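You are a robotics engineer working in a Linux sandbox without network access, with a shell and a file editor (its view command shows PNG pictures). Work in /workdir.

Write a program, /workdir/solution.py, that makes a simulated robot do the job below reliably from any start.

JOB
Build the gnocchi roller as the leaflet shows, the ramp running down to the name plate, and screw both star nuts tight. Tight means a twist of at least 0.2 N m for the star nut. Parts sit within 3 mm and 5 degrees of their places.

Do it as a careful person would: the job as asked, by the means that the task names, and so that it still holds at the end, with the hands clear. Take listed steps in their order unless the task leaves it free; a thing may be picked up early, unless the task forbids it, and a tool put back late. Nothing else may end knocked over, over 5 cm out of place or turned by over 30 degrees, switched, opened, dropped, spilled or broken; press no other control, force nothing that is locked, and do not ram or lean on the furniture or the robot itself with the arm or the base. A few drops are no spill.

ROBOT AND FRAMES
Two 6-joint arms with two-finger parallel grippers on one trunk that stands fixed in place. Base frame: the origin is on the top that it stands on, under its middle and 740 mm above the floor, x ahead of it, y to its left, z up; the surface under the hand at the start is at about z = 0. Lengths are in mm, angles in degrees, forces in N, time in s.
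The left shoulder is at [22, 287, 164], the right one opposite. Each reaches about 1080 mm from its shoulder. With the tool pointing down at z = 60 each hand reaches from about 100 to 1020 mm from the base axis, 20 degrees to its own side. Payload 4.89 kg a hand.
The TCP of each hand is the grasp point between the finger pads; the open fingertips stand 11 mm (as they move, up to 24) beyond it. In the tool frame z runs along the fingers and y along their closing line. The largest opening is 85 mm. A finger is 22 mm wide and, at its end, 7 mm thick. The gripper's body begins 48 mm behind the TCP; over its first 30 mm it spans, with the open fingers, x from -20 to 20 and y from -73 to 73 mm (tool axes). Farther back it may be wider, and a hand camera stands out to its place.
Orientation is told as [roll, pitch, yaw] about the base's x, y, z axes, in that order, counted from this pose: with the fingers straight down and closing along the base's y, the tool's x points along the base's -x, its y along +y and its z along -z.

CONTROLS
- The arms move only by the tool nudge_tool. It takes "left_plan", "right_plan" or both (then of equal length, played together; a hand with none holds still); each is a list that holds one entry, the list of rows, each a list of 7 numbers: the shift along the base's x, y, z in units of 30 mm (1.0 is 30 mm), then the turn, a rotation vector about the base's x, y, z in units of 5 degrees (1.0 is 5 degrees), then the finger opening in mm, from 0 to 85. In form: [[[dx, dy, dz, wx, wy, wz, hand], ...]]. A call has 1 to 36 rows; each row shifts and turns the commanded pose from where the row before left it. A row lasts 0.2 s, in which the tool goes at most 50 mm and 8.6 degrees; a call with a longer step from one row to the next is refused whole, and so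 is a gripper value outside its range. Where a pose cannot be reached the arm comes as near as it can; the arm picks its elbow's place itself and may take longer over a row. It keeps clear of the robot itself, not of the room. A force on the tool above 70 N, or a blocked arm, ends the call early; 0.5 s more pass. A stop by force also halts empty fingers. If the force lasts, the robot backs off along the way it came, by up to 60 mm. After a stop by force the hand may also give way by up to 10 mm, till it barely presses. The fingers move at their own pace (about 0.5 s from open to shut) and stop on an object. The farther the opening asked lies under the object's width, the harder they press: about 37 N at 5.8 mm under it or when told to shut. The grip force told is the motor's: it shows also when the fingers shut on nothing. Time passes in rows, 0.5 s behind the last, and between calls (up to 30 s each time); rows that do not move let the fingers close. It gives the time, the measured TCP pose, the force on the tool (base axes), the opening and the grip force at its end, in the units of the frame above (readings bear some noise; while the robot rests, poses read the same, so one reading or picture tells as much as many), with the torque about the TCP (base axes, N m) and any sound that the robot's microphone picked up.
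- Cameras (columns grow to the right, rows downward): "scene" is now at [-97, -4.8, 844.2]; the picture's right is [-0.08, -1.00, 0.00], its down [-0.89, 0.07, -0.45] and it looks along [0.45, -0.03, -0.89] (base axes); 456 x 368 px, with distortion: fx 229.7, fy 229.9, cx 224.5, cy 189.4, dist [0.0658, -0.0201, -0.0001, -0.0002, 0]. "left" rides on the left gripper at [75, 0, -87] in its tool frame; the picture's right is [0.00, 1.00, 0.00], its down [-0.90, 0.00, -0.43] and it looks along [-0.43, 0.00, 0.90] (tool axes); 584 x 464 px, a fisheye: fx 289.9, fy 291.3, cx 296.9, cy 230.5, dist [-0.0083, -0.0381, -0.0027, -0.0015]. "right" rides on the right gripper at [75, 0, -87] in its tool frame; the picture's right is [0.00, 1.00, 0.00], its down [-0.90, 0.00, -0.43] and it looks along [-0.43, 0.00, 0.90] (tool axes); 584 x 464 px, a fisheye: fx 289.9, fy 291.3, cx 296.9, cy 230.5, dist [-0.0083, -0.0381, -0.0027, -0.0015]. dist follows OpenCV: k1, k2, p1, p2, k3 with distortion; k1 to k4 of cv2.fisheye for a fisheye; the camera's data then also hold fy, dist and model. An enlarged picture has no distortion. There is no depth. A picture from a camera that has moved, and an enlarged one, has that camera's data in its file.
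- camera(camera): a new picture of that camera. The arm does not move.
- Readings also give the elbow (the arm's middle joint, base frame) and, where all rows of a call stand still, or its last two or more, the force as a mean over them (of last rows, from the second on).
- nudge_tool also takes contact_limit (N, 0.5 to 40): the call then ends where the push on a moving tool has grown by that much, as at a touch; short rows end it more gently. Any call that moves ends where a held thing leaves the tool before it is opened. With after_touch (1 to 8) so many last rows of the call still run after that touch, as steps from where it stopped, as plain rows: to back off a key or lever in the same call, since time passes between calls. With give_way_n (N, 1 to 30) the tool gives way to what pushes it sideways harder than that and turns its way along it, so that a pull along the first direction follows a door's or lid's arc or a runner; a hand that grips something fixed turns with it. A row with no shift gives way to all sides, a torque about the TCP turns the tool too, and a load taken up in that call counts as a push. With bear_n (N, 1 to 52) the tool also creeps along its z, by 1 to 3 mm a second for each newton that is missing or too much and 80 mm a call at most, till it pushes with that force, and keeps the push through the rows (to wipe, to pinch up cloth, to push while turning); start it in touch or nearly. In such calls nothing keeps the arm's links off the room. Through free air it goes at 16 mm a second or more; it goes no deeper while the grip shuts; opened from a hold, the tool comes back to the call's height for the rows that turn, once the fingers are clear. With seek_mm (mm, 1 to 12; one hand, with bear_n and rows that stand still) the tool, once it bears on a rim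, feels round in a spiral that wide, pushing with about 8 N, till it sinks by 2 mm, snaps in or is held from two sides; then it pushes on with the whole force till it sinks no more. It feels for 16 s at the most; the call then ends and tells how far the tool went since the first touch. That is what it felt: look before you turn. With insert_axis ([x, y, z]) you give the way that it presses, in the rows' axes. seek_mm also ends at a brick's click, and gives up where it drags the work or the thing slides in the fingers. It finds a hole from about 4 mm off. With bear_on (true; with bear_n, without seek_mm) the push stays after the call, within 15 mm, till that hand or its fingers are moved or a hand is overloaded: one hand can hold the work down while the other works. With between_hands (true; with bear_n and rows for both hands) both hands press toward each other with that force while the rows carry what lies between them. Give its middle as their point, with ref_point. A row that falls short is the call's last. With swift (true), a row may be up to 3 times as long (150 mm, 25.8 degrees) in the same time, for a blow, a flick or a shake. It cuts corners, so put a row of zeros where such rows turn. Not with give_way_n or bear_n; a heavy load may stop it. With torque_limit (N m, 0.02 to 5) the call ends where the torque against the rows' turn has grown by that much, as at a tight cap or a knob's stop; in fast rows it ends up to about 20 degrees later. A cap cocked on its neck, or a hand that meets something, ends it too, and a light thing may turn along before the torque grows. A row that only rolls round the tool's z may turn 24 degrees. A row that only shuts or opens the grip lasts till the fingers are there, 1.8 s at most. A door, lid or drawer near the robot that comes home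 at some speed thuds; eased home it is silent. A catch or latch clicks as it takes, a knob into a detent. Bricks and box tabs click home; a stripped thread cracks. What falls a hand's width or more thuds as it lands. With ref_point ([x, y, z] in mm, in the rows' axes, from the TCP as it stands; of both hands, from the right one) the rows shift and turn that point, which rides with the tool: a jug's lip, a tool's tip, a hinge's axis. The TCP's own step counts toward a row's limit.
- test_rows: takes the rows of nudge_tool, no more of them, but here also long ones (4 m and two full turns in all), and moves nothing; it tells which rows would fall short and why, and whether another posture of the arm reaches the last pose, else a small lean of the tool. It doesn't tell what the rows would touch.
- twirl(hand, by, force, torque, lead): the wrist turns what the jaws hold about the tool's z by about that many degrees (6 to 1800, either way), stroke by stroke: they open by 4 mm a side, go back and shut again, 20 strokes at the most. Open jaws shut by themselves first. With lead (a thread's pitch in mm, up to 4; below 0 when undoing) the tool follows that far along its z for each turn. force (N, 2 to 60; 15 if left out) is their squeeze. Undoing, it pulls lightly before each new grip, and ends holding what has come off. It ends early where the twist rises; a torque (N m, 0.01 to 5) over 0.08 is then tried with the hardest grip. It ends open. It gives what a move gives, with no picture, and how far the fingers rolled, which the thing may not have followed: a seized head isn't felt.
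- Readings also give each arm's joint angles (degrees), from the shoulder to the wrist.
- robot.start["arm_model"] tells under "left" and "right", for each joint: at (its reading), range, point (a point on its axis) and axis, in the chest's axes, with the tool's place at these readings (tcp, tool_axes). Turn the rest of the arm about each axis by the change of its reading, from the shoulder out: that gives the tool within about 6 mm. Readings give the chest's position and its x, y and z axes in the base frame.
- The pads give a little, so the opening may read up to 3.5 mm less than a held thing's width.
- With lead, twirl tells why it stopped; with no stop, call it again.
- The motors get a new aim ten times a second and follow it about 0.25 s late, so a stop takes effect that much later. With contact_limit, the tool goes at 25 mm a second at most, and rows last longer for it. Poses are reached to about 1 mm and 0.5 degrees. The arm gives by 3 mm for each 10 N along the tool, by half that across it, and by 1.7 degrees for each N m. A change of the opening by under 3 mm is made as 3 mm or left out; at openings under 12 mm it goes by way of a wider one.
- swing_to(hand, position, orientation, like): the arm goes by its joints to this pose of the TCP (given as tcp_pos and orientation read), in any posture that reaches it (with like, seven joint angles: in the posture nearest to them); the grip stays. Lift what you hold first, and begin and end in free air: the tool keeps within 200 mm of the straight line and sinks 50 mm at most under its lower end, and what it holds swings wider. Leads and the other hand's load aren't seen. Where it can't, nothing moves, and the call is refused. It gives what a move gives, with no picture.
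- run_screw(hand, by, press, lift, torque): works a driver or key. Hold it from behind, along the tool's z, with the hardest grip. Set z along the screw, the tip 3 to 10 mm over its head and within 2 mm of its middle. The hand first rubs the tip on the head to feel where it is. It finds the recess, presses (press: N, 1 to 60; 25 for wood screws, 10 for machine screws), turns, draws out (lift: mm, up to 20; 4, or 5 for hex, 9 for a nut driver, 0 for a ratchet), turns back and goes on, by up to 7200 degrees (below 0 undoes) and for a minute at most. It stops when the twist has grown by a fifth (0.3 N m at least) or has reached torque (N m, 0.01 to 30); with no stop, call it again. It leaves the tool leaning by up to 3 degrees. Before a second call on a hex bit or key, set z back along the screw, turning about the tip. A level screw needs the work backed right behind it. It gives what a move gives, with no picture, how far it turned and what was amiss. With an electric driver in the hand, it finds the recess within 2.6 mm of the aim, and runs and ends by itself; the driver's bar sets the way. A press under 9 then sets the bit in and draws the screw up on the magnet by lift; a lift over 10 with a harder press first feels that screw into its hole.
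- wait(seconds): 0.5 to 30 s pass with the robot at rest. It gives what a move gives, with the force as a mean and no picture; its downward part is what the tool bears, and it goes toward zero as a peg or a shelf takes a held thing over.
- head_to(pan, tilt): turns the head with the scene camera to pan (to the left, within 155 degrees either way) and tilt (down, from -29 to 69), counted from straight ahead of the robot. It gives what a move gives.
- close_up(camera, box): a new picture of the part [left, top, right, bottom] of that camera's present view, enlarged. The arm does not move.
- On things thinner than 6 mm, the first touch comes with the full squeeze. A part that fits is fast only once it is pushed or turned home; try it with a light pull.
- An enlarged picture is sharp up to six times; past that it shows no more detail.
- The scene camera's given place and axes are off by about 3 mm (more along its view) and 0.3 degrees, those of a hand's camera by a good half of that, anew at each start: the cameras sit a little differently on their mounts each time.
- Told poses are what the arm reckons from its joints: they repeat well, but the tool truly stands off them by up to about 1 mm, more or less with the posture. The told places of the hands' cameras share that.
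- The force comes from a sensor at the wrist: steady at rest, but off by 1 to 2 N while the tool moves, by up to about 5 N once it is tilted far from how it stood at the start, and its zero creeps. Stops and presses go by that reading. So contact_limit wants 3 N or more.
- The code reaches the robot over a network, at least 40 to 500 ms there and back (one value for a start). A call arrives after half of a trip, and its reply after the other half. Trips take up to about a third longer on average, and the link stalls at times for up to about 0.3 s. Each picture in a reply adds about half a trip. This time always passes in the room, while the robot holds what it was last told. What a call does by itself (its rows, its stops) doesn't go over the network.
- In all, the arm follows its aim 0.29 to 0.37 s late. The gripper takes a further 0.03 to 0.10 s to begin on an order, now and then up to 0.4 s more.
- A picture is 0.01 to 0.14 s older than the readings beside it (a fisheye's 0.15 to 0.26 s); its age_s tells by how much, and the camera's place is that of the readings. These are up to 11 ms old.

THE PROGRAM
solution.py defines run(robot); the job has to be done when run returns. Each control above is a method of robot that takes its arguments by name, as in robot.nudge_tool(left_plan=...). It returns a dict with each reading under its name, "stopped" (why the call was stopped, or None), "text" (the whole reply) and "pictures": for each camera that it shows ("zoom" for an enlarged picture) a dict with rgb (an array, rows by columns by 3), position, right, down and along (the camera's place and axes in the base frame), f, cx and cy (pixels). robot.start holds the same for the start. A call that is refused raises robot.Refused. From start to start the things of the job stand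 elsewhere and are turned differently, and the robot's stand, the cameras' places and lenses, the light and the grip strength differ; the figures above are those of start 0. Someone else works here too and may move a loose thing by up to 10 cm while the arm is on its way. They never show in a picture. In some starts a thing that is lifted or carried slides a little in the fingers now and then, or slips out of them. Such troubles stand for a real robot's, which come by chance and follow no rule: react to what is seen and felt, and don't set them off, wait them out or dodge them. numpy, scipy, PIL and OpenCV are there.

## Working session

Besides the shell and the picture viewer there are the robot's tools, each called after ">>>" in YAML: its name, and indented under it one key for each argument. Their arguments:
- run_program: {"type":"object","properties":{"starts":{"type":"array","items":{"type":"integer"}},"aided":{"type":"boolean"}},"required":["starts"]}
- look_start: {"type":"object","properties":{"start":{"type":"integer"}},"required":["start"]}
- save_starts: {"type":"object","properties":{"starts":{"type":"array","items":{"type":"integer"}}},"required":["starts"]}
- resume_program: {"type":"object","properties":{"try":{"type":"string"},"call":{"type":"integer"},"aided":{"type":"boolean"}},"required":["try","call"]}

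Start 0 reads:
time: 0.0
left_tcp_pos: [542.0, 144.5, 313.0]
left_orientation: [0.0, 0.0, 0.0]
left_wrist_force: [0.0, 0.0, 0.2]
left_torque: [0.0, 0.0, 0.0]
left_finger_gap: 85.3
left_gripper_force: 0.1
left_joint angles: [15.8, 6.5, 0.0, 88.1, 94.5, 90.0, 15.8]
left_elbow: [104.0, 400.1, 585.9]
right_tcp_pos: [330.9, -203.4, 223.2]
right_orientation: [0.0, 0.0, 0.0]
right_wrist_force: [0.1, 0.1, -0.2]
right_torque: [-0.02, 0.01, 0.0]
right_finger_gap: 85.3
right_gripper_force: 0.0
right_joint angles: [15.9, -22.3, 0.0, 125.9, 103.6, 90.0, 15.9]
right_elbow: [-96.9, -457.0, 556.9]
chest position: [0.1, 0.3, 163.9]
chest axes: [[1.0, 0.0, 0.0], [0.0, 1.0, 0.0], [0.0, 0.0, 1.0]]
head pan, tilt: [-4.4, 63.0]
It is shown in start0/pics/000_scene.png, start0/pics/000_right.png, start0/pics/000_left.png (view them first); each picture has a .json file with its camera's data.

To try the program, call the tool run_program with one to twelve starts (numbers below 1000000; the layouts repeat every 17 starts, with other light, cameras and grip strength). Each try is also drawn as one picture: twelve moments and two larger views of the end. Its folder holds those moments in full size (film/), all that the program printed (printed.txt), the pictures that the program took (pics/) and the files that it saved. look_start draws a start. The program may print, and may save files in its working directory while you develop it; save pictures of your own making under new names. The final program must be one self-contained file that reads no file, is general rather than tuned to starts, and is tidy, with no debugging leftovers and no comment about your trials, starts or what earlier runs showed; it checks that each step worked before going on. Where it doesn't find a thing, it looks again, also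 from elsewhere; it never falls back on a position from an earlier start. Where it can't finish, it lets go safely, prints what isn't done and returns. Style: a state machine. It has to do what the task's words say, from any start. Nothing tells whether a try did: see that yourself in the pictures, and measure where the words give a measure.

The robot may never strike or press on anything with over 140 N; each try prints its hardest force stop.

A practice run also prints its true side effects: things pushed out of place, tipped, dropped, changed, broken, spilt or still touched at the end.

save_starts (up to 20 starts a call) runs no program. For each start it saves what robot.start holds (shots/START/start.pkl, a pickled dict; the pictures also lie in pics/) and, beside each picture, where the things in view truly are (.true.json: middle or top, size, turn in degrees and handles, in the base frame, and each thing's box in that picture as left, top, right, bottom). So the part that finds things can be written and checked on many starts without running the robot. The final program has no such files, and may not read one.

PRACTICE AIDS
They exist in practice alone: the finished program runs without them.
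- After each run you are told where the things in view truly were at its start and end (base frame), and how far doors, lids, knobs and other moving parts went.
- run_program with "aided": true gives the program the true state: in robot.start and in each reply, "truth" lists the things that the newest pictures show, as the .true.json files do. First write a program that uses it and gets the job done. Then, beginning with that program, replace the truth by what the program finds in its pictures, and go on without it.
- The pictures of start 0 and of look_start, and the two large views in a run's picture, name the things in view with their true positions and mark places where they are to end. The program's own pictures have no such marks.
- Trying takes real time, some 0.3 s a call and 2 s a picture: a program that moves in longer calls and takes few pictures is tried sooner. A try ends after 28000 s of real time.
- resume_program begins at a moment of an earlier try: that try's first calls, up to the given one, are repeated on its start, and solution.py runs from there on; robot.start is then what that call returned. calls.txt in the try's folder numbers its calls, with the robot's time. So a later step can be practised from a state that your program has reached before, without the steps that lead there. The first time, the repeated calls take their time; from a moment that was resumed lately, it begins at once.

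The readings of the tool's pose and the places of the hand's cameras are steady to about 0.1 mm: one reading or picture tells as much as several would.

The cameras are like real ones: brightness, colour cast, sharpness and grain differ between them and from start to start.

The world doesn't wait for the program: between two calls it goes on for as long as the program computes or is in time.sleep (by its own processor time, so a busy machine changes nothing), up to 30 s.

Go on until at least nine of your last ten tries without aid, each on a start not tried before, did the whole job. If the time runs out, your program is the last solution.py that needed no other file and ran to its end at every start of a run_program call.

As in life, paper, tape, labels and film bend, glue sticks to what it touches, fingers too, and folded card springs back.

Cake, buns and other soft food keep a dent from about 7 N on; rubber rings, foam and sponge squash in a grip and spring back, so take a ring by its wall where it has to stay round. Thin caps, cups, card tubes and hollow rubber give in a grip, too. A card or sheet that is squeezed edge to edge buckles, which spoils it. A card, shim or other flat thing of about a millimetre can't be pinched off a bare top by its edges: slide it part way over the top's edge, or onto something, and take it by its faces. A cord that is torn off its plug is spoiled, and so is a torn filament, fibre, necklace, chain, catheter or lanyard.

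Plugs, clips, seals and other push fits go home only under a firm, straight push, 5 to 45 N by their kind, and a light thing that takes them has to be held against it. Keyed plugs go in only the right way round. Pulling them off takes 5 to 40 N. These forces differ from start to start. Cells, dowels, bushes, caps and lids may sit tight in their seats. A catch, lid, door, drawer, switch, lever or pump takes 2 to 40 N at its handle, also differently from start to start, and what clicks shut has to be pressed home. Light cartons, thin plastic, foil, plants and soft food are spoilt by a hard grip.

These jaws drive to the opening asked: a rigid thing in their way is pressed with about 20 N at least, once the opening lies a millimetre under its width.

```bash
cd /workdir; ls -laR . | head -50; cat start0/pics/*.json; nproc; free -g; python3 -c "import cv2, numpy, scipy; print(cv2.__version__, numpy.__version__, scipy.__version__)"
```

```text
.:
total 16
drwxr-xr-x  4 agent agent 4096 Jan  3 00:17 .
drwxr-xr-x 22 root  root  4096 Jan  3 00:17 ..
drwxr-xr-x  2 agent agent 4096 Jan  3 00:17 pics
drwxr-xr-x  3 agent agent 4096 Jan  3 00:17 start0

./pics:
total 8
drwxr-xr-x 2 agent agent 4096 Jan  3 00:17 .
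drwxr-xr-x 4 agent agent 4096 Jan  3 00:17 ..

./start0:
total 12
drwxr-xr-x 3 agent agent 4096 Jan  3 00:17 .
drwxr-xr-x 4 agent agent 4096 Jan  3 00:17 ..
drwxr-xr-x 2 agent agent 4096 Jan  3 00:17 pics

./start0/pics:
total 1000
drwxr-xr-x 2 agent agent   4096 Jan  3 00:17 .
drwxr-xr-x 3 agent agent   4096 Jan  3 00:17 ..
-rw-r--r-- 1 agent agent    271 Jan  1  1970 000_left.json
-rw-r--r-- 1 agent agent 354946 Jan  1  1970 000_left.png
-rw-r--r-- 1 agent agent    270 Jan  1  1970 000_right.json
-rw-r--r-- 1 agent agent 352829 Jan  1  1970 000_right.png
-rw-r--r-- 1 agent agent    275 Jan  1  1970 000_scene.json
-rw-r--r-- 1 agent agent 287116 Jan  1  1970 000_scene.png
{"position": [466.7, 144.4, 399.8], "right": [0.0004, 1.0, 0.0006], "down": [0.9028, -0.0007, 0.4301], "along": [0.4301, 0.0004, -0.9028], "f": 289.9, "cx": 296.9, "cy": 230.5, "fy": 291.3, "dist": [-0.0083, -0.0381, -0.0027, -0.0015], "model": "fisheye", "age_s": 0.187}{"position": [256.9, -202.5, 310.0], "right": [0.0001, 1.0, 0.0011], "down": [0.9023, -0.0005, 0.431], "along": [0.431, 0.0011, -0.9023], "f": 289.9, "cx": 296.9, "cy": 230.5, "fy": 291.3, "dist": [-0.0083, -0.0381, -0.0027, -0.0015], "model": "fisheye", "age_s": 0.196}{"position": [-97.0, -4.8, 844.2], "right": [-0.0767, -0.9971, 0.0], "down": [-0.8881, 0.0683, -0.4546], "along": [0.4533, -0.0349, -0.8907], "f": 229.7, "cx": 224.5, "cy": 189.4, "fy": 229.9, "dist": [0.0658, -0.0201, -0.0001, -0.0002, 0], "model": "radial", "age_s": 0.111}2
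               total        used        free      shared  buff/cache   available
Mem:               3           0           3           0           0           3
Swap:              0           0           0
4.12.0 2.3.5 1.16.1
```

View /workdir/start0/pics/000_scene.png

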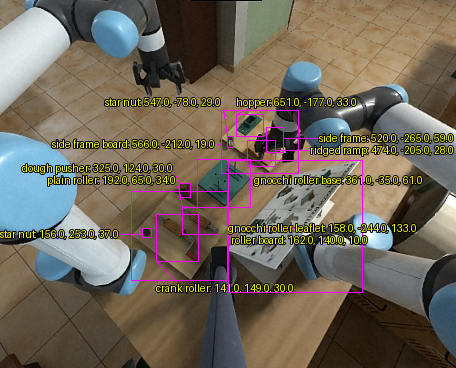

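View /workdir/start0/pics/000_right.png

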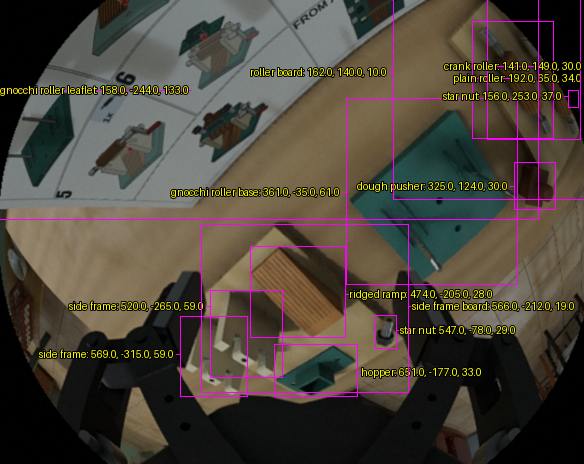

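View /workdir/start0/pics/000_left.png

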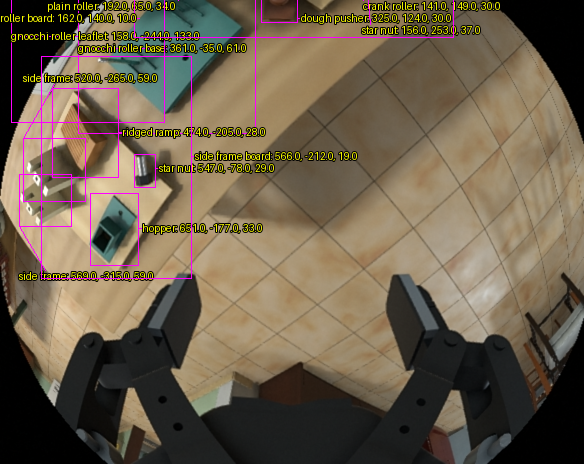

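>>> save_starts:
  starts: [0,1,2,3,4,5,6,7,8,9,10,11,12,13,14,15,16]

```text
shots/0: start.pkl, pics/000_scene.true.json, pics/000_right.true.json, pics/000_left.true.json
shots/1: start.pkl, pics/000_scene.true.json, pics/000_right.true.json, pics/000_left.true.json
shots/2: start.pkl, pics/000_scene.true.json, pics/000_right.true.json, pics/000_left.true.json
shots/3: start.pkl, pics/000_scene.true.json, pics/000_right.true.json, pics/000_left.true.json
shots/4: start.pkl, pics/000_scene.true.json, pics/000_right.true.json, pics/000_left.true.json
shots/5: start.pkl, pics/000_scene.true.json, pics/000_right.true.json, pics/000_left.true.json
shots/6: start.pkl, pics/000_scene.true.json, pics/000_right.true.json, pics/000_left.true.json
shots/7: start.pkl, pics/000_scene.true.json, pics/000_right.true.json, pics/000_left.true.json
shots/8: start.pkl, pics/000_scene.true.json, pics/000_right.true.json, pics/000_left.true.json
shots/9: start.pkl, pics/000_scene.true.json, pics/000_right.true.json, pics/000_left.true.json
shots/10: start.pkl, pics/000_scene.true.json, pics/000_right.true.json, pics/000_left.true.json
shots/11: start.pkl, pics/000_scene.true.json, pics/000_right.true.json, pics/000_left.true.json
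shots/12: start.pkl, pics/000_scene.true.json, pics/000_right.true.json, pics/000_left.true.json
shots/13: start.pkl, pics/000_scene.true.json, pics/000_right.true.json, pics/000_left.true.json
shots/14: start.pkl, pics/000_scene.true.json, pics/000_right.true.json, pics/000_left.true.json
shots/15: start.pkl, pics/000_scene.true.json, pics/000_right.true.json, pics/000_left.true.json
shots/16: start.pkl, pics/000_scene.true.json, pics/000_right.true.json, pics/000_left.true.json
```

>>> look_start:
  start: 1

```text
time: 0.0
left_tcp_pos: [538.9, 155.8, 338.5]
left_orientation: [0.0, -0.1, 0.0]
left_wrist_force: [0.0, -0.2, -0.1]
left_torque: [0.02, 0.0, -0.01]
left_finger_gap: 85.3
left_gripper_force: 0.0
left_joint angles: [14.7, 5.1, 0.0, 85.9, 91.1, 90.0, 14.7]
left_elbow: [95.0, 404.0, 587.0]
right_tcp_pos: [526.1, -401.0, 257.3]
right_orientation: [0.0, -0.1, 0.0]
right_wrist_force: [-0.1, -0.2, 0.3]
right_torque: [0.04, -0.02, 0.0]
right_finger_gap: 85.3
right_gripper_force: 0.0
right_joint angles: [-14.4, -4.8, 0.0, 107.9, 103.1, 90.0, -14.4]
right_elbow: [27.1, -404.2, 588.1]
chest position: [-0.0, 0.1, 163.8]
chest axes: [[1.0, 0.0, 0.0], [0.0, 1.0, 0.0], [0.0, 0.0, 1.0]]
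head pan, tilt: [3.1, 57.4]
pictures: runs/002_start1/pics/000_scene.png, runs/002_start1/pics/000_right.png, runs/002_start1/pics/000_left.png
```

```bash
cd /workdir; ls -R shots/0 runs; cat shots/0/pics/000_scene.true.json; echo; python3 -c "
import pickle
d=pickle.load(open('shots/0/start.pkl','rb'))
for k,v in d.items():
    if k=='pictures':
        for c,p in v.items(): print(c,{a:(b.shape if hasattr(b,'shape') else b) for a,b in p.items()})
    else: print(k,v)
"; pip list 2>/dev/null; which gcc g++ cc clang
```

```text
runs:
002_start1

runs/002_start1:
pics

runs/002_start1/pics:
000_left.json
000_left.png
000_right.json
000_right.png
000_scene.json
000_scene.png

shots/0:
pics
start.pkl

shots/0/pics:
000_left.json
000_left.png
000_left.true.json
000_right.json
000_right.png
000_right.true.json
000_scene.json
000_scene.png
000_scene.true.json
{"time_s": 0.0, "things": [{"name": "gnocchi roller base", "centre": [361.0, -35.0, 61.0], "size": [160.0, 150.0, 121.0], "yaw": 135.0, "tilt": 0, "foot_top_z": [0.0, 121.0], "box": [197, 159, 250, 207]}, {"name": "ridged ramp", "centre": [474.0, -205.0, 28.0], "size": [54.0, 110.0, 48.0], "yaw": -45.0, "tilt": 0, "foot_top_z": [4.0, 52.0], "box": [247, 140, 275, 166]}, {"name": "side frame", "centre": [569.0, -315.0, 59.0], "size": [16.0, 90.0, 85.0], "yaw": 135.0, "tilt": 0, "foot_top_z": [16.0, 101.0]}, {"name": "side frame", "centre": [520.0, -265.0, 59.0], "size": [16.0, 90.0, 85.0], "yaw": 135.0, "tilt": 0, "foot_top_z": [16.0, 101.0], "box": [266, 127, 283, 152]}, {"name": "plain roller", "centre": [192.0, 65.0, 34.0], "size": [162.0, 36.0, 36.0], "yaw": -128.0, "tilt": 9, "foot_top_z": [13.0, 54.0], "box": [182, 207, 219, 234]}, {"name": "crank roller", "centre": [141.0, 149.0, 30.0], "size": [213.0, 36.0, 71.0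], "yaw": -128.0, "tilt": 78, "foot_top_z": [5.0, 55.0], "box": [156, 214, 198, 261]}, {"name": "hopper", "centre": [651.0, -177.0, 33.0], "size": [128.0, 56.0, 34.0], "yaw": 135.0, "tilt": 0, "foot_top_z": [16.0, 50.0], "box": [236, 114, 263, 136]}, {"name": "dough pusher", "centre": [325.0, 124.0, 30.0], "size": [54.0, 40.0, 60.0], "yaw": 177.0, "tilt": 0, "foot_top_z": [0.0, 60.0], "box": [179, 183, 190, 197]}, {"name": "star nut", "centre": [547.0, -78.0, 29.0], "size": [26.0, 26.0, 42.0], "yaw": -175.0, "tilt": 90, "foot_top_z": [16.0, 42.0], "box": [227, 136, 233, 147]}, {"name": "star nut", "centre": [156.0, 253.0, 37.0], "size": [26.0, 26.0, 42.0], "yaw": 142.0, "tilt": 0, "foot_top_z": [16.0, 58.0], "box": [142, 228, 151, 237]}, {"name": "gnocchi roller leaflet", "centre": [158.0, -244.0, 133.0], "size": [420.0, 193.0, 265.0], "yaw": 134.0, "tilt": 0, "foot_top_z": [0.0, 265.0], "box": [228, 160, 362, 292]}, {"name": "side frame board", "centre": [566.0, -212.0, 19.0], "size": [220.0, 270.0, 38.0], "yaw": 135.0, "tilt": 0, "foot_top_z": [0.0, 38.0], "box": [221, 110, 298, 173]}, {"name": "roller board", "centre": [162.0, 140.0, 10.0], "size": [220.0, 270.0, 20.0], "yaw": 142.0, "tilt": 0, "foot_top_z": [0.0, 20.0], "box": [131, 191, 227, 280]}]}
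stopped None
text time: 0.0
left_tcp_pos: [542.0, 144.5, 313.0]
left_orientation: [0.0, 0.0, 0.0]
left_wrist_force: [0.0, 0.0, 0.2]
left_torque: [0.0, 0.0, 0.0]
left_finger_gap: 85.3
left_gripper_force: 0.1
left_joint angles: [15.8, 6.5, 0.0, 88.1, 94.5, 90.0, 15.8]
left_elbow: [104.0, 400.1, 585.9]
right_tcp_pos: [330.9, -203.4, 223.2]
right_orientation: [0.0, 0.0, 0.0]
right_wrist_force: [0.1, 0.1, -0.2]
right_torque: [-0.02, 0.01, 0.0]
right_finger_gap: 85.3
right_gripper_force: 0.0
right_joint angles: [15.9, -22.3, 0.0, 125.9, 103.6, 90.0, 15.9]
right_elbow: [-96.9, -457.0, 556.9]
chest position: [0.1, 0.3, 163.9]
chest axes: [[1.0, 0.0, 0.0], [0.0, 1.0, 0.0], [0.0, 0.0, 1.0]]
head pan, tilt: [-4.4, 63.0]
time 0.0
left_tcp_pos [542.0, 144.5, 313.0]
left_orientation [0.0, 0.0, 0.0]
left_wrist_force [0.0, 0.0, 0.2]
left_torque [0.0, 0.0, 0.0]
left_finger_gap 85.3
left_gripper_force 0.1
left_joint angles [15.8, 6.5, 0.0, 88.1, 94.5, 90.0, 15.8]
left_elbow [104.0, 400.1, 585.9]
right_tcp_pos [330.9, -203.4, 223.2]
right_orientation [0.0, 0.0, 0.0]
right_wrist_force [0.1, 0.1, -0.2]
right_torque [-0.02, 0.01, 0.0]
right_finger_gap 85.3
right_gripper_force 0.0
right_joint angles [15.9, -22.3, 0.0, 125.9, 103.6, 90.0, 15.9]
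right_elbow [-96.9, -457.0, 556.9]
chest position [0.1, 0.3, 163.9]
chest axes [[1.0, 0.0, 0.0], [0.0, 1.0, 0.0], [0.0, 0.0, 1.0]]
head pan, tilt [-4.4, 63.0]
scene {'position': (3,), 'right': (3,), 'down': (3,), 'along': (3,), 'f': 229.7, 'cx': 224.5, 'cy': 189.4, 'fy': 229.9, 'dist': (5,), 'model': 'radial', 'age_s': 0.111, 'rgb': (368, 456, 3)}
right {'position': (3,), 'right': (3,), 'down': (3,), 'along': (3,), 'f': 289.9, 'cx': 296.9, 'cy': 230.5, 'fy': 291.3, 'dist': (4,), 'model': 'fisheye', 'age_s': 0.196, 'rgb': (464, 584, 3)}
left {'position': (3,), 'right': (3,), 'down': (3,), 'along': (3,), 'f': 289.9, 'cx': 296.9, 'cy': 230.5, 'fy': 291.3, 'dist': (4,), 'model': 'fisheye', 'age_s': 0.187, 'rgb': (464, 584, 3)}
arm_model {'left': {'at': [15.78, 6.5, 0.01, 88.05, 94.53, 90.0, 15.79], 'range': [[-170.0, 170.0], [-95.0, 112.0], [0.0, 0.0], [2.0, 164.0], [-66.0, 273.0], [-170.0, 170.0], [-175.0, 175.0]], 'point': [[60.0, 420.0, 0.0], [22.5, 287.2, 0.0], [22.5, 287.2, 0.0], [104.4, 400.2, 422.3], [480.4, 293.9, 391.2], [445.9, 171.7, 391.2], [542.1, 144.5, 291.2]], 'axis': [[0.0, 0.0, -1.0], [0.272, 0.9623, 0.0], [0.0, 0.0, 0.0], [0.272, 0.9623, 0.0], [-0.272, -0.9623, 0.0], [0.9623, -0.272, -0.0004], [0.0004, -0.0001, 1.0]], 'slides': [False, False, False, False, False, False, False], 'tcp': [542.0, 144.5, 149.1], 'tool_axes': [[-1.0, -0.0002, 0.0004], [-0.0002, 1.0, 0.0001], [-0.0004, 0.0001, -1.0]]}, 'right': {'at': [15.92, -22.28, 0.0, 125.88, 103.64, 89.99, 15.9], 'range': [[-170.0, 170.0], [-95.0, 112.0], [0.0, 0.0], [2.0, 164.0], [-66.0, 273.0], [-170.0, 170.0], [-175.0, 175.0]], 'point': [[60.0, -420.0, 0.0], [22.1, -287.3, 0.0], [22.1, -287.3, 0.0], [-96.8, -457.5, 393.3], [269.5, -352.9, 301.1], [234.7, -230.8, 301.1], [330.9, -203.3, 201.2]], 'axis': [[0.0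, 0.0, 1.0], [-0.2744, 0.9616, 0.0], [0.0, 0.0, 0.0], [-0.2744, 0.9616, 0.0], [0.2744, -0.9616, 0.0], [-0.9616, -0.2744, -0.0007], [0.0006, 0.0004, -1.0]], 'slides': [False, False, False, False, False, False, False], 'tcp': [331.0, -203.3, 59.2], 'tool_axes': [[-1.0, -0.0004, -0.0006], [-0.0004, 1.0, 0.0004], [0.0006, 0.0004, -1.0]]}}which: no gcc in (/usr/local/sbin:/usr/local/bin:/usr/sbin:/usr/bin:/sbin:/bin)
which: no g++ in (/usr/local/sbin:/usr/local/bin:/usr/sbin:/usr/bin:/sbin:/bin)
which: no cc in (/usr/local/sbin:/usr/local/bin:/usr/sbin:/usr/bin:/sbin:/bin)
which: no clang in (/usr/local/sbin:/usr/local/bin:/usr/sbin:/usr/bin:/sbin:/bin)
```

View /workdir/runs/002_start1/pics/000_scene.png

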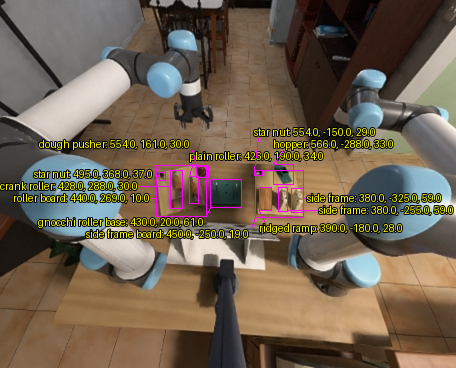

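```bash
cd /workdir; cat > /tmp/lay.py <<'E'
import json,glob,pickle,numpy as np
for s in range(17):
    th={}
    for c in ['scene','left','right']:
        for t in json.load(open(f'shots/{s}/pics/000_{c}.true.json'))['things']:
            th[(t['name'],tuple(t['centre']))]=t
    d=pickle.load(open(f'shots/{s}/start.pkl','rb'))
    base=[t for t in th.values() if t['name']=='gnocchi roller base'][0]
    a=np.radians(base['yaw']);R=np.array([[np.cos(a),np.sin(a)],[-np.sin(a),np.cos(a)]])
    print('==',s,'L',d['left_tcp_pos'],'R',d['right_tcp_pos'],'head',d['head pan, tilt'],d['pictures']['scene']['position'])
    for t in sorted(th.values(),key=lambda t:t['name']):
        rel=R@(np.array(t['centre'][:2])-base['centre'][:2])
        print('  %-24s'%t['name'],t['centre'],t['size'],'yaw',t['yaw'],'tilt',t['tilt'],t['foot_top_z'],'| rel',rel.round(0),round((t['yaw']-base['yaw']+180)%360-180))
E
python3 /tmp/lay.py | head -120
```

```text
== 0 L [542.0, 144.5, 313.0] R [330.9, -203.4, 223.2] head [-4.4, 63.0] [-97.   -4.8 844.2]
  crank roller             [141.0, 149.0, 30.0] [213.0, 36.0, 71.0] yaw -128.0 tilt 78 [5.0, 55.0] | rel [286.  25.] 97
  dough pusher             [325.0, 124.0, 30.0] [54.0, 40.0, 60.0] yaw 177.0 tilt 0 [0.0, 60.0] | rel [138. -87.] 42
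  gnocchi roller base      [361.0, -35.0, 61.0] [160.0, 150.0, 121.0] yaw 135.0 tilt 0 [0.0, 121.0] | rel [0. 0.] 0
  gnocchi roller leaflet   [158.0, -244.0, 133.0] [420.0, 193.0, 265.0] yaw 134.0 tilt 0 [0.0, 265.0] | rel [ -4. 291.] -1
  hopper                   [651.0, -177.0, 33.0] [128.0, 56.0, 34.0] yaw 135.0 tilt 0 [16.0, 50.0] | rel [-305. -105.] 0
  plain roller             [192.0, 65.0, 34.0] [162.0, 36.0, 36.0] yaw -128.0 tilt 9 [13.0, 54.0] | rel [190.  49.] 97
  ridged ramp              [474.0, -205.0, 28.0] [54.0, 110.0, 48.0] yaw -45.0 tilt 0 [4.0, 52.0] | rel [-200.   40.] -180
  roller board             [162.0, 140.0, 10.0] [220.0, 270.0, 20.0] yaw 142.0 tilt 0 [0.0, 20.0] | rel [264.  17.] 7
  side frame               [569.0, -315.0, 59.0] [16.0, 90.0, 85.0] yaw 135.0 tilt 0 [16.0, 101.0] | rel [-345.   51.] 0
  side frame               [520.0, -265.0, 59.0] [16.0, 90.0, 85.0] yaw 135.0 tilt 0 [16.0, 101.0] | rel [-275.   50.] 0
  side frame board         [566.0, -212.0, 19.0] [220.0, 270.0, 38.0] yaw 135.0 tilt 0 [0.0, 38.0] | rel [-270.  -20.] 0
  star nut                 [547.0, -78.0, 29.0] [26.0, 26.0, 42.0] yaw -175.0 tilt 90 [16.0, 42.0] | rel [-162. -101.] 50
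  star nut                 [156.0, 253.0, 37.0] [26.0, 26.0, 42.0] yaw 142.0 tilt 0 [16.0, 58.0] | rel [349. -59.] 7
== 1 L [538.9, 155.8, 338.5] R [526.1, -401.0, 257.3] head [3.1, 57.4] [-90.5   3.8 850.6]
  crank roller             [428.0, 288.0, 30.0] [213.0, 36.0, 71.0] yaw -161.0 tilt 78 [5.0, 55.0] | rel [268.   2.] 109
  dough pusher             [554.0, 161.0, 30.0] [54.0, 40.0, 60.0] yaw 43.0 tilt 0 [0.0, 60.0] | rel [ 141. -124.] -47
  gnocchi roller base      [430.0, 20.0, 61.0] [160.0, 150.0, 121.0] yaw 90.0 tilt 0 [0.0, 121.0] | rel [0. 0.] 0
  hopper                   [566.0, -288.0, 33.0] [128.0, 56.0, 34.0] yaw 21.0 tilt 0 [16.0, 50.0] | rel [-308. -136.] -69
  plain roller             [426.0, 190.0, 34.0] [162.0, 36.0, 36.0] yaw -161.0 tilt 9 [13.0, 54.0] | rel [170.   4.] 109
  ridged ramp              [390.0, -180.0, 28.0] [54.0, 110.0, 48.0] yaw -90.0 tilt 0 [4.0, 52.0] | rel [-200.   40.] -180
  roller board             [440.0, 269.0, 10.0] [220.0, 270.0, 20.0] yaw 109.0 tilt 0 [0.0, 20.0] | rel [249. -10.] 19
  side frame               [380.0, -325.0, 59.0] [16.0, 90.0, 85.0] yaw 90.0 tilt 0 [16.0, 101.0] | rel [-345.   50.] 0
  side frame               [380.0, -255.0, 59.0] [16.0, 90.0, 85.0] yaw 90.0 tilt 0 [16.0, 101.0] | rel [-275.   50.] 0
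  side frame board         [450.0, -250.0, 19.0] [220.0, 270.0, 38.0] yaw 90.0 tilt 0 [0.0, 38.0] | rel [-270.  -20.] 0
  star nut                 [554.0, -150.0, 29.0] [26.0, 26.0, 42.0] yaw 117.0 tilt 90 [16.0, 42.0] | rel [-170. -124.] 27
  star nut                 [495.0, 368.0, 37.0] [26.0, 26.0, 42.0] yaw 109.0 tilt 0 [16.0, 58.0] | rel [348. -65.] 19
== 2 L [529.5, 185.2, 288.2] R [543.7, -315.0, 314.4] head [1.4, 65.2] [-99.6   1.5 841.8]
  crank roller             [514.0, 286.0, 30.0] [213.0, 36.0, 71.0] yaw 134.0 tilt 78 [5.0, 55.0] | rel [280.  45.] 85
  dough pusher             [519.0, 151.0, 46.0] [54.0, 40.0, 60.0] yaw 44.0 tilt 0 [16.0, 76.0] | rel [182. -47.] -5
  gnocchi roller base      [364.0, 45.0, 61.0] [160.0, 150.0, 121.0] yaw 49.0 tilt 0 [0.0, 121.0] | rel [0. 0.] 0
  gnocchi roller leaflet   [184.0, 239.0, 133.0] [420.0, 193.0, 265.0] yaw 60.0 tilt 0 [0.0, 265.0] | rel [ 28. 263.] 11
  hopper                   [138.0, -248.0, 33.0] [128.0, 56.0, 34.0] yaw 41.0 tilt 0 [16.0, 50.0] | rel [-369.  -22.] -8
  plain roller             [424.0, 247.0, 34.0] [162.0, 36.0, 36.0] yaw 134.0 tilt 9 [13.0, 54.0] | rel [192.  87.] 85
  ridged ramp              [148.0, -49.0, 28.0] [54.0, 110.0, 48.0] yaw -135.0 tilt 0 [4.0, 52.0] | rel [-213.  101.] 176
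  roller board             [502.0, 267.0, 10.0] [220.0, 270.0, 20.0] yaw 44.0 tilt 0 [0.0, 20.0] | rel [258.  41.] -5
  side frame               [39.0, -145.0, 59.0] [16.0, 90.0, 85.0] yaw 45.0 tilt 0 [16.0, 101.0] | rel [-357.  121.] -4
  side frame               [88.0, -95.0, 59.0] [16.0, 90.0, 85.0] yaw 45.0 tilt 0 [16.0, 101.0] | rel [-287.  116.] -4
  star nut                 [257.0, -146.0, 37.0] [26.0, 26.0, 42.0] yaw 45.0 tilt 0 [16.0, 58.0] | rel [-214.  -45.] -4
  star nut                 [615.0, 258.0, 37.0] [26.0, 26.0, 42.0] yaw 44.0 tilt 0 [16.0, 58.0] | rel [325. -50.] -5
== 3 L [543.6, 140.4, 334.9] R [483.0, -285.4, 300.2] head [9.4, 59.7] [-93.9  10.9 847.9]
  crank roller             [472.0, 311.0, 30.0] [213.0, 36.0, 71.0] yaw 174.0 tilt 78 [5.0, 55.0] | rel [257. -43.] 83
  dough pusher             [563.0, 211.0, 46.0] [54.0, 40.0, 60.0] yaw 84.0 tilt 0 [16.0, 76.0] | rel [ 156. -133.] -7
  gnocchi roller base      [433.0, 53.0, 61.0] [160.0, 150.0, 121.0] yaw 91.0 tilt 0 [0.0, 121.0] | rel [0. 0.] 0
  hopper                   [522.0, -313.0, 33.0] [128.0, 56.0, 34.0] yaw 166.0 tilt 0 [16.0, 50.0] | rel [-367.  -83.] 75
  plain roller             [428.0, 223.0, 34.0] [162.0, 36.0, 36.0] yaw 174.0 tilt 9 [13.0, 54.0] | rel [170.   2.] 83
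  ridged ramp              [390.0, -180.0, 28.0] [54.0, 110.0, 48.0] yaw -90.0 tilt 0 [4.0, 52.0] | rel [-232.   47.] 179
  roller board             [475.0, 288.0, 10.0] [220.0, 270.0, 20.0] yaw 84.0 tilt 0 [0.0, 20.0] | rel [234. -46.] -7
  side frame               [380.0, -325.0, 59.0] [16.0, 90.0, 85.0] yaw 90.0 tilt 0 [16.0, 101.0] | rel [-377.   60.] -1
  side frame               [380.0, -255.0, 59.0] [16.0, 90.0, 85.0] yaw 90.0 tilt 0 [16.0, 101.0] | rel [-307.   58.] -1
  side frame board         [450.0, -250.0, 19.0] [220.0, 270.0, 38.0] yaw 90.0 tilt 0 [0.0, 38.0] | rel [-303.  -12.] -1
  star nut                 [549.0, -114.0, 11.0] [26.0, 26.0, 42.0] yaw 34.0 tilt 79 [-9.0, 31.0] | rel [-169. -113.] -57
  star nut                 [567.0, 354.0, 37.0] [26.0, 26.0, 42.0] yaw 84.0 tilt 0 [16.0, 58.0] | rel [ 299. -139.] -7
== 4 L [553.2, 96.0, 259.0] R [490.6, -271.8, 279.7] head [-4.2, 57.1] [-90.4  -5.1 851. ]
  crank roller             [474.0, 314.0, 30.0] [213.0, 36.0, 71.0] yaw 176.0 tilt 78 [5.0, 55.0] | rel [273. -62.] 78
  dough pusher             [567.0, 216.0, 46.0] [54.0, 40.0, 60.0] yaw 86.0 tilt 0 [16.0, 76.0] | rel [ 163. -140.] -12
  gnocchi roller base      [451.0, 35.0, 61.0] [160.0, 150.0, 121.0] yaw 98.0 tilt 0 [0.0, 121.0] | rel [0. 0.] 0
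  gnocchi roller leaflet   [178.0, -64.0, 133.0] [420.0, 193.0, 265.0] yaw 90.0 tilt 0 [0.0, 265.0] | rel [-60. 284.] -8
  hopper                   [535.0, -285.0, 33.0] [128.0, 56.0, 34.0] yaw 90.0 tilt 0 [16.0, 50.0] | rel [-329.  -39.] -8
  plain roller             [433.0, 224.0, 34.0] [162.0, 36.0, 36.0] yaw 176.0 tilt 9 [13.0, 54.0] | rel [190.  -8.] 78
  ridged ramp              [390.0, -180.0, 28.0] [54.0, 110.0, 48.0] yaw -90.0 tilt 0 [4.0, 52.0] | rel [-204.   90.] 172
  roller board             [478.0, 291.0, 10.0] [220.0, 270.0, 20.0] yaw 86.0 tilt 0 [0.0, 20.0] | rel [250. -62.] -12
  side frame               [380.0, -325.0, 59.0] [16.0, 90.0, 85.0] yaw 90.0 tilt 0 [16.0, 101.0] | rel [-347.  120.] -8
  side frame               [380.0, -255.0, 59.0] [16.0, 90.0, 85.0] yaw 90.0 tilt 0 [16.0, 101.0] | rel [-277.  111.] -8
  side frame board         [450.0, -250.0, 19.0] [220.0, 270.0, 38.0] yaw 90.0 tilt 0 [0.0, 38.0] | rel [-282.   41.] -8
  star nut                 [565.0, -134.0, 21.0] [26.0, 26.0, 42.0] yaw 66.0 tilt 117 [-3.0, 46.0] | rel [-183.  -89.] -32
  star nut                 [569.0, 359.0, 37.0] [26.0, 26.0, 42.0] yaw 86.0 tilt 0 [16.0, 58.0] | rel [ 304. -162.] -12
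== 5 L [553.1, 91.9, 327.8] R [455.8, -328.1, 290.6] head [-2.3, 56.3] [-89.3  -2.9 852. ]
  crank roller             [444.0, 312.0, 30.0] [213.0, 36.0, 71.0] yaw -180.0 tilt 78 [5.0, 55.0] | rel [292. -14.] 90
  dough pusher             [462.0, 151.0, 30.0] [54.0, 40.0, 60.0] yaw -171.0 tilt 0 [0.0, 60.0] | rel [131. -32.] 99
  gnocchi roller base      [430.0, 20.0, 61.0] [160.0, 150.0, 121.0] yaw 90.0 tilt 0 [0.0, 121.0] | rel [0. 0.] 0
  hopper                   [559.0, -241.0, 33.0] [128.0, 56.0, 34.0] yaw -96.0 tilt 0 [16.0, 50.0] | rel [-261. -129.] 174
  plain roller             [410.0, 220.0, 34.0] [162.0, 36.0, 36.0] yaw -180.0 tilt 9 [13.0, 54.0] | rel [200.  20.] 90
  ridged ramp              [392.0, -182.0, 28.0] [54.0, 110.0, 48.0] yaw -91.0 tilt 0 [4.0, 52.0] | rel [-202.   38.] 179
  roller board             [450.0, 290.0, 10.0] [220.0, 270.0, 20.0] yaw 90.0 tilt 0 [0.0, 20.0] | rel [270. -20.] 0
  side frame               [380.0, -327.0, 59.0] [16.0, 90.0, 85.0] yaw 89.0 tilt 0 [16.0, 101.0] | rel [-347.   50.] -1
  side frame               [381.0, -257.0, 59.0] [16.0, 90.0, 85.0] yaw 89.0 tilt 0 [16.0, 101.0] | rel [-277.   49.] -1
  side frame board         [451.0, -253.0, 19.0] [220.0, 270.0, 38.0] yaw 89.0 tilt 0 [0.0, 38.0] | rel [-273.  -21.] -1
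  star nut                 [586.0, -107.0, 11.0] [26.0, 26.0, 42.0] yaw -162.0 tilt 79 [-9.0, 31.0] | rel [-127. -156.] 108
  star nut                 [535.0, 365.0, 37.0] [26.0, 26.0, 42.0] yaw 90.0 tilt 0 [16.0, 58.0] | rel [ 345. -105.] 0
== 6 L [642.6, 79.6, 250.2] R [520.2, -359.9, 339.7] head [3.2, 57.1] [-90.2   3.9 851. ]
  crank roller             [426.0, 323.0, 30.0] [213.0, 36.0, 71.0] yaw -179.0 tilt 78 [5.0, 55.0] | rel [303.   4.] 91
  dough pusher             [518.0, 165.0, 30.0] [54.0, 40.0, 60.0] yaw -67.0 tilt 0 [0.0, 60.0] | rel [145. -88.] -157
  gnocchi roller base      [430.0, 20.0, 61.0] [160.0, 150.0, 121.0] yaw 90.0 tilt 0 [0.0, 121.0] | rel [0. 0.] 0
  hopper                   [545.0, -310.0, 33.0] [128.0, 56.0, 34.0] yaw -103.0 tilt 0 [16.0, 50.0] | rel [-330. -115.] 167
  plain roller             [392.0, 230.0, 34.0] [162.0, 36.0, 36.0] yaw -179.0 tilt 9 [13.0, 54.0] | rel [210.  38.] 91
  ridged ramp              [390.0, -180.0, 28.0] [54.0, 110.0, 48.0] yaw -90.0 tilt 0 [4.0, 52.0] | rel [-200.   40.] -180
  roller board             [432.0, 301.0, 10.0] [220.0, 270.0, 20.0] yaw 91.0 tilt 0 [0.0, 20.0] | rel [281.  -2.] 1
  side frame               [380.0, -325.0, 59.0] [16.0, 90.0, 85.0] yaw 90.0 tilt 0 [16.0, 101.0] | rel [-345.   50.] 0
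  side frame               [380.0, -255.0, 59.0] [16.0, 90.0, 85.0] yaw 90.0 tilt 0 [16.0, 101.0] | rel [-275.   50.] 0
  side frame board         [450.0, -250.0, 19.0] [220.0, 270.0, 38.0] yaw 90.0 tilt 0 [0.0, 38.0] | rel [-270.  -20.] 0
  star nut                 [544.0, -151.0, 29.0] [26.0, 26.0, 42.0] yaw 170.0 tilt 90 [16.0, 42.0] | rel [-171. -114.] 80
  star nut                 [536.0, 253.0, 29.0] [26.0, 26.0, 42.0] yaw -68.0 tilt 90 [13.0, 45.0] | rel [ 233. -106.] -158
== 7 L [550.6, 109.0, 254.3] R [610.2, -318.3, 331.9] head [-9.1, 48.4] [-82.5 -12.4 862.3]
  crank roller             [461.0, 316.0, 30.0] [213.0, 36.0, 71.0] yaw -180.0 tilt 78 [5.0, 55.0] | rel [285. -34.] 89
  dough pusher             [530.0, 140.0, 20.0] [54.0, 40.0, 60.0] yaw -16.0 tilt 77 [-6.0, 46.0] | rel [ 108. -100.] -107
  gnocchi roller base      [432.0, 30.0, 61.0] [160.0, 150.0, 121.0] yaw 91.0 tilt 0 [0.0, 121.0] | rel [0. 0.] 0
  gnocchi roller leaflet   [182.0, -21.0, 133.0] [420.0, 193.0, 265.0] yaw 95.0 tilt 0 [0.0, 265.0] | rel [-47. 251.] 4
  hopper                   [567.0, -315.0, 33.0] [128.0, 56.0, 34.0] yaw -177.0 tilt 0 [16.0, 50.0] | rel [-347. -129.] 92
  plain roller             [427.0, 224.0, 34.0] [162.0, 36.0, 36.0] yaw -180.0 tilt 9 [13.0, 54.0] | rel [194.   2.] 89
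  ridged ramp              [390.0, -180.0, 28.0] [54.0, 110.0, 48.0] yaw -90.0 tilt 0 [4.0, 52.0] | rel [-209.   46.] 179
  roller board             [466.0, 294.0, 10.0] [220.0, 270.0, 20.0] yaw 90.0 tilt 0 [0.0, 20.0] | rel [263. -39.] -1
  side frame               [380.0, -325.0, 59.0] [16.0, 90.0, 85.0] yaw 90.0 tilt 0 [16.0, 101.0] | rel [-354.   58.] -1
  side frame               [380.0, -255.0, 59.0] [16.0, 90.0, 85.0] yaw 90.0 tilt 0 [16.0, 101.0] | rel [-284.   57.] -1
  side frame board         [450.0, -250.0, 19.0] [220.0, 270.0, 38.0] yaw 90.0 tilt 0 [0.0, 38.0] | rel [-280.  -13.] -1
  star nut                 [531.0, -145.0, 29.0] [26.0, 26.0, 42.0] yaw 158.0 tilt 90 [16.0, 42.0] | rel [-177.  -96.] 67
  star nut                 [551.0, 369.0, 37.0] [26.0, 26.0, 42.0] yaw 90.0 tilt 0 [16.0, 58.0] | rel [ 337. -125.] -1
== 8 L [611.0, 168.1, 316.2] R [475.3, -297.7, 293.1] head [-2.8, 56.6] [-89.7  -3.5 851.6]
  crank roller             [482.0, 321.0, 30.0] [213.0, 36.0, 71.0] yaw -179.0 tilt 78 [5.0, 55.0] | rel [301. -52.] 91
  dough pusher             [558.0, 151.0, 30.0] [54.0, 40.0, 60.0] yaw 0.0 tilt 0 [0.0, 60.0] | rel [ 131. -128.] -90
  gnocchi roller base      [430.0, 20.0, 61.0] [160.0, 150.0, 121.0] yaw 90.0 tilt 0 [0.0, 121.0] | rel [0. 0.] 0
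  gnocchi roller leaflet   [184.0, -45.0, 133.0] [420.0, 193.0, 265.0] yaw 87.0 tilt 0 [0.0, 265.0] | rel [-65. 246.] -3
  hopper                   [504.0, -330.0, 33.0] [128.0, 56.0, 34.0] yaw 138.0 tilt 0 [16.0, 50.0] | rel [-350.  -74.] 48
  plain roller             [449.0, 228.0, 34.0] [162.0, 36.0, 36.0] yaw -179.0 tilt 9 [13.0, 54.0] | rel [208. -19.] 91
  ridged ramp              [390.0, -180.0, 28.0] [54.0, 110.0, 48.0] yaw -90.0 tilt 0 [4.0, 52.0] | rel [-200.   40.] -180
  roller board             [488.0, 299.0, 10.0] [220.0, 270.0, 20.0] yaw 91.0 tilt 0 [0.0, 20.0] | rel [279. -58.] 1
  side frame               [380.0, -325.0, 59.0] [16.0, 90.0, 85.0] yaw 90.0 tilt 0 [16.0, 101.0] | rel [-345.   50.] 0
  side frame               [380.0, -255.0, 59.0] [16.0, 90.0, 85.0] yaw 90.0 tilt 0 [16.0, 101.0] | rel [-275.   50.] 0
  side frame board         [450.0, -250.0, 19.0] [220.0, 270.0, 38.0] yaw 90.0 tilt 0 [0.0, 38.0] | rel [-270.  -20.] 0
  star nut                 [573.0, -112.0, 11.0] [26.0, 26.0, 42.0] yaw 83.0 tilt 79 [-9.0, 31.0] | rel [-132. -143.] -7Traceback (most recent call last):
  File "/tmp/lay.py", line 13, in <module>
    print('  %-24s'%t['name'],t['centre'],t['size'],'yaw',t['yaw'],'tilt',t['tilt'],t['foot_top_z'],'| rel',rel.round(0),round((t['yaw']-base['yaw']+180)%360-180))
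    ~~~~~^^^^^^^^^^^^^^^^^^^^^^^^^^^^^^^^^^^^^^^^^^^^^^^^^^^^^^^^^^^^^^^^^^^^^^^^^^^^^^^^^^^^^^^^^^^^^^^^^^^^^^^^^^^^^^^^^^^^^^^^^^^^^^^^^^^^^^^^^^^^^^^^^^^^^^^^^^
BrokenPipeError: [Errno 32] Broken pipe
```

```bash
cd /workdir; mkdir -p view; python3 -c "
import cv2,numpy as np,pickle
ims=[]
for s in range(17):
    d=pickle.load(open(f'shots/{s}/start.pkl','rb'))
    im=d['pictures']['scene']['rgb'][:,:,::-1].copy()
    cv2.putText(im,str(s),(5,25),0,0.9,(0,255,255),2)
    ims.append(im)
ims.append(ims[0]*0)
cv2.imwrite('view/a.png',np.vstack([np.hstack(ims[i*3:i*3+3]) for i in range(3)]))
cv2.imwrite('view/b.png',np.vstack([np.hstack(ims[i*3:i*3+3]) for i in range(3,6)]))
"
```

```text
(no output)
```

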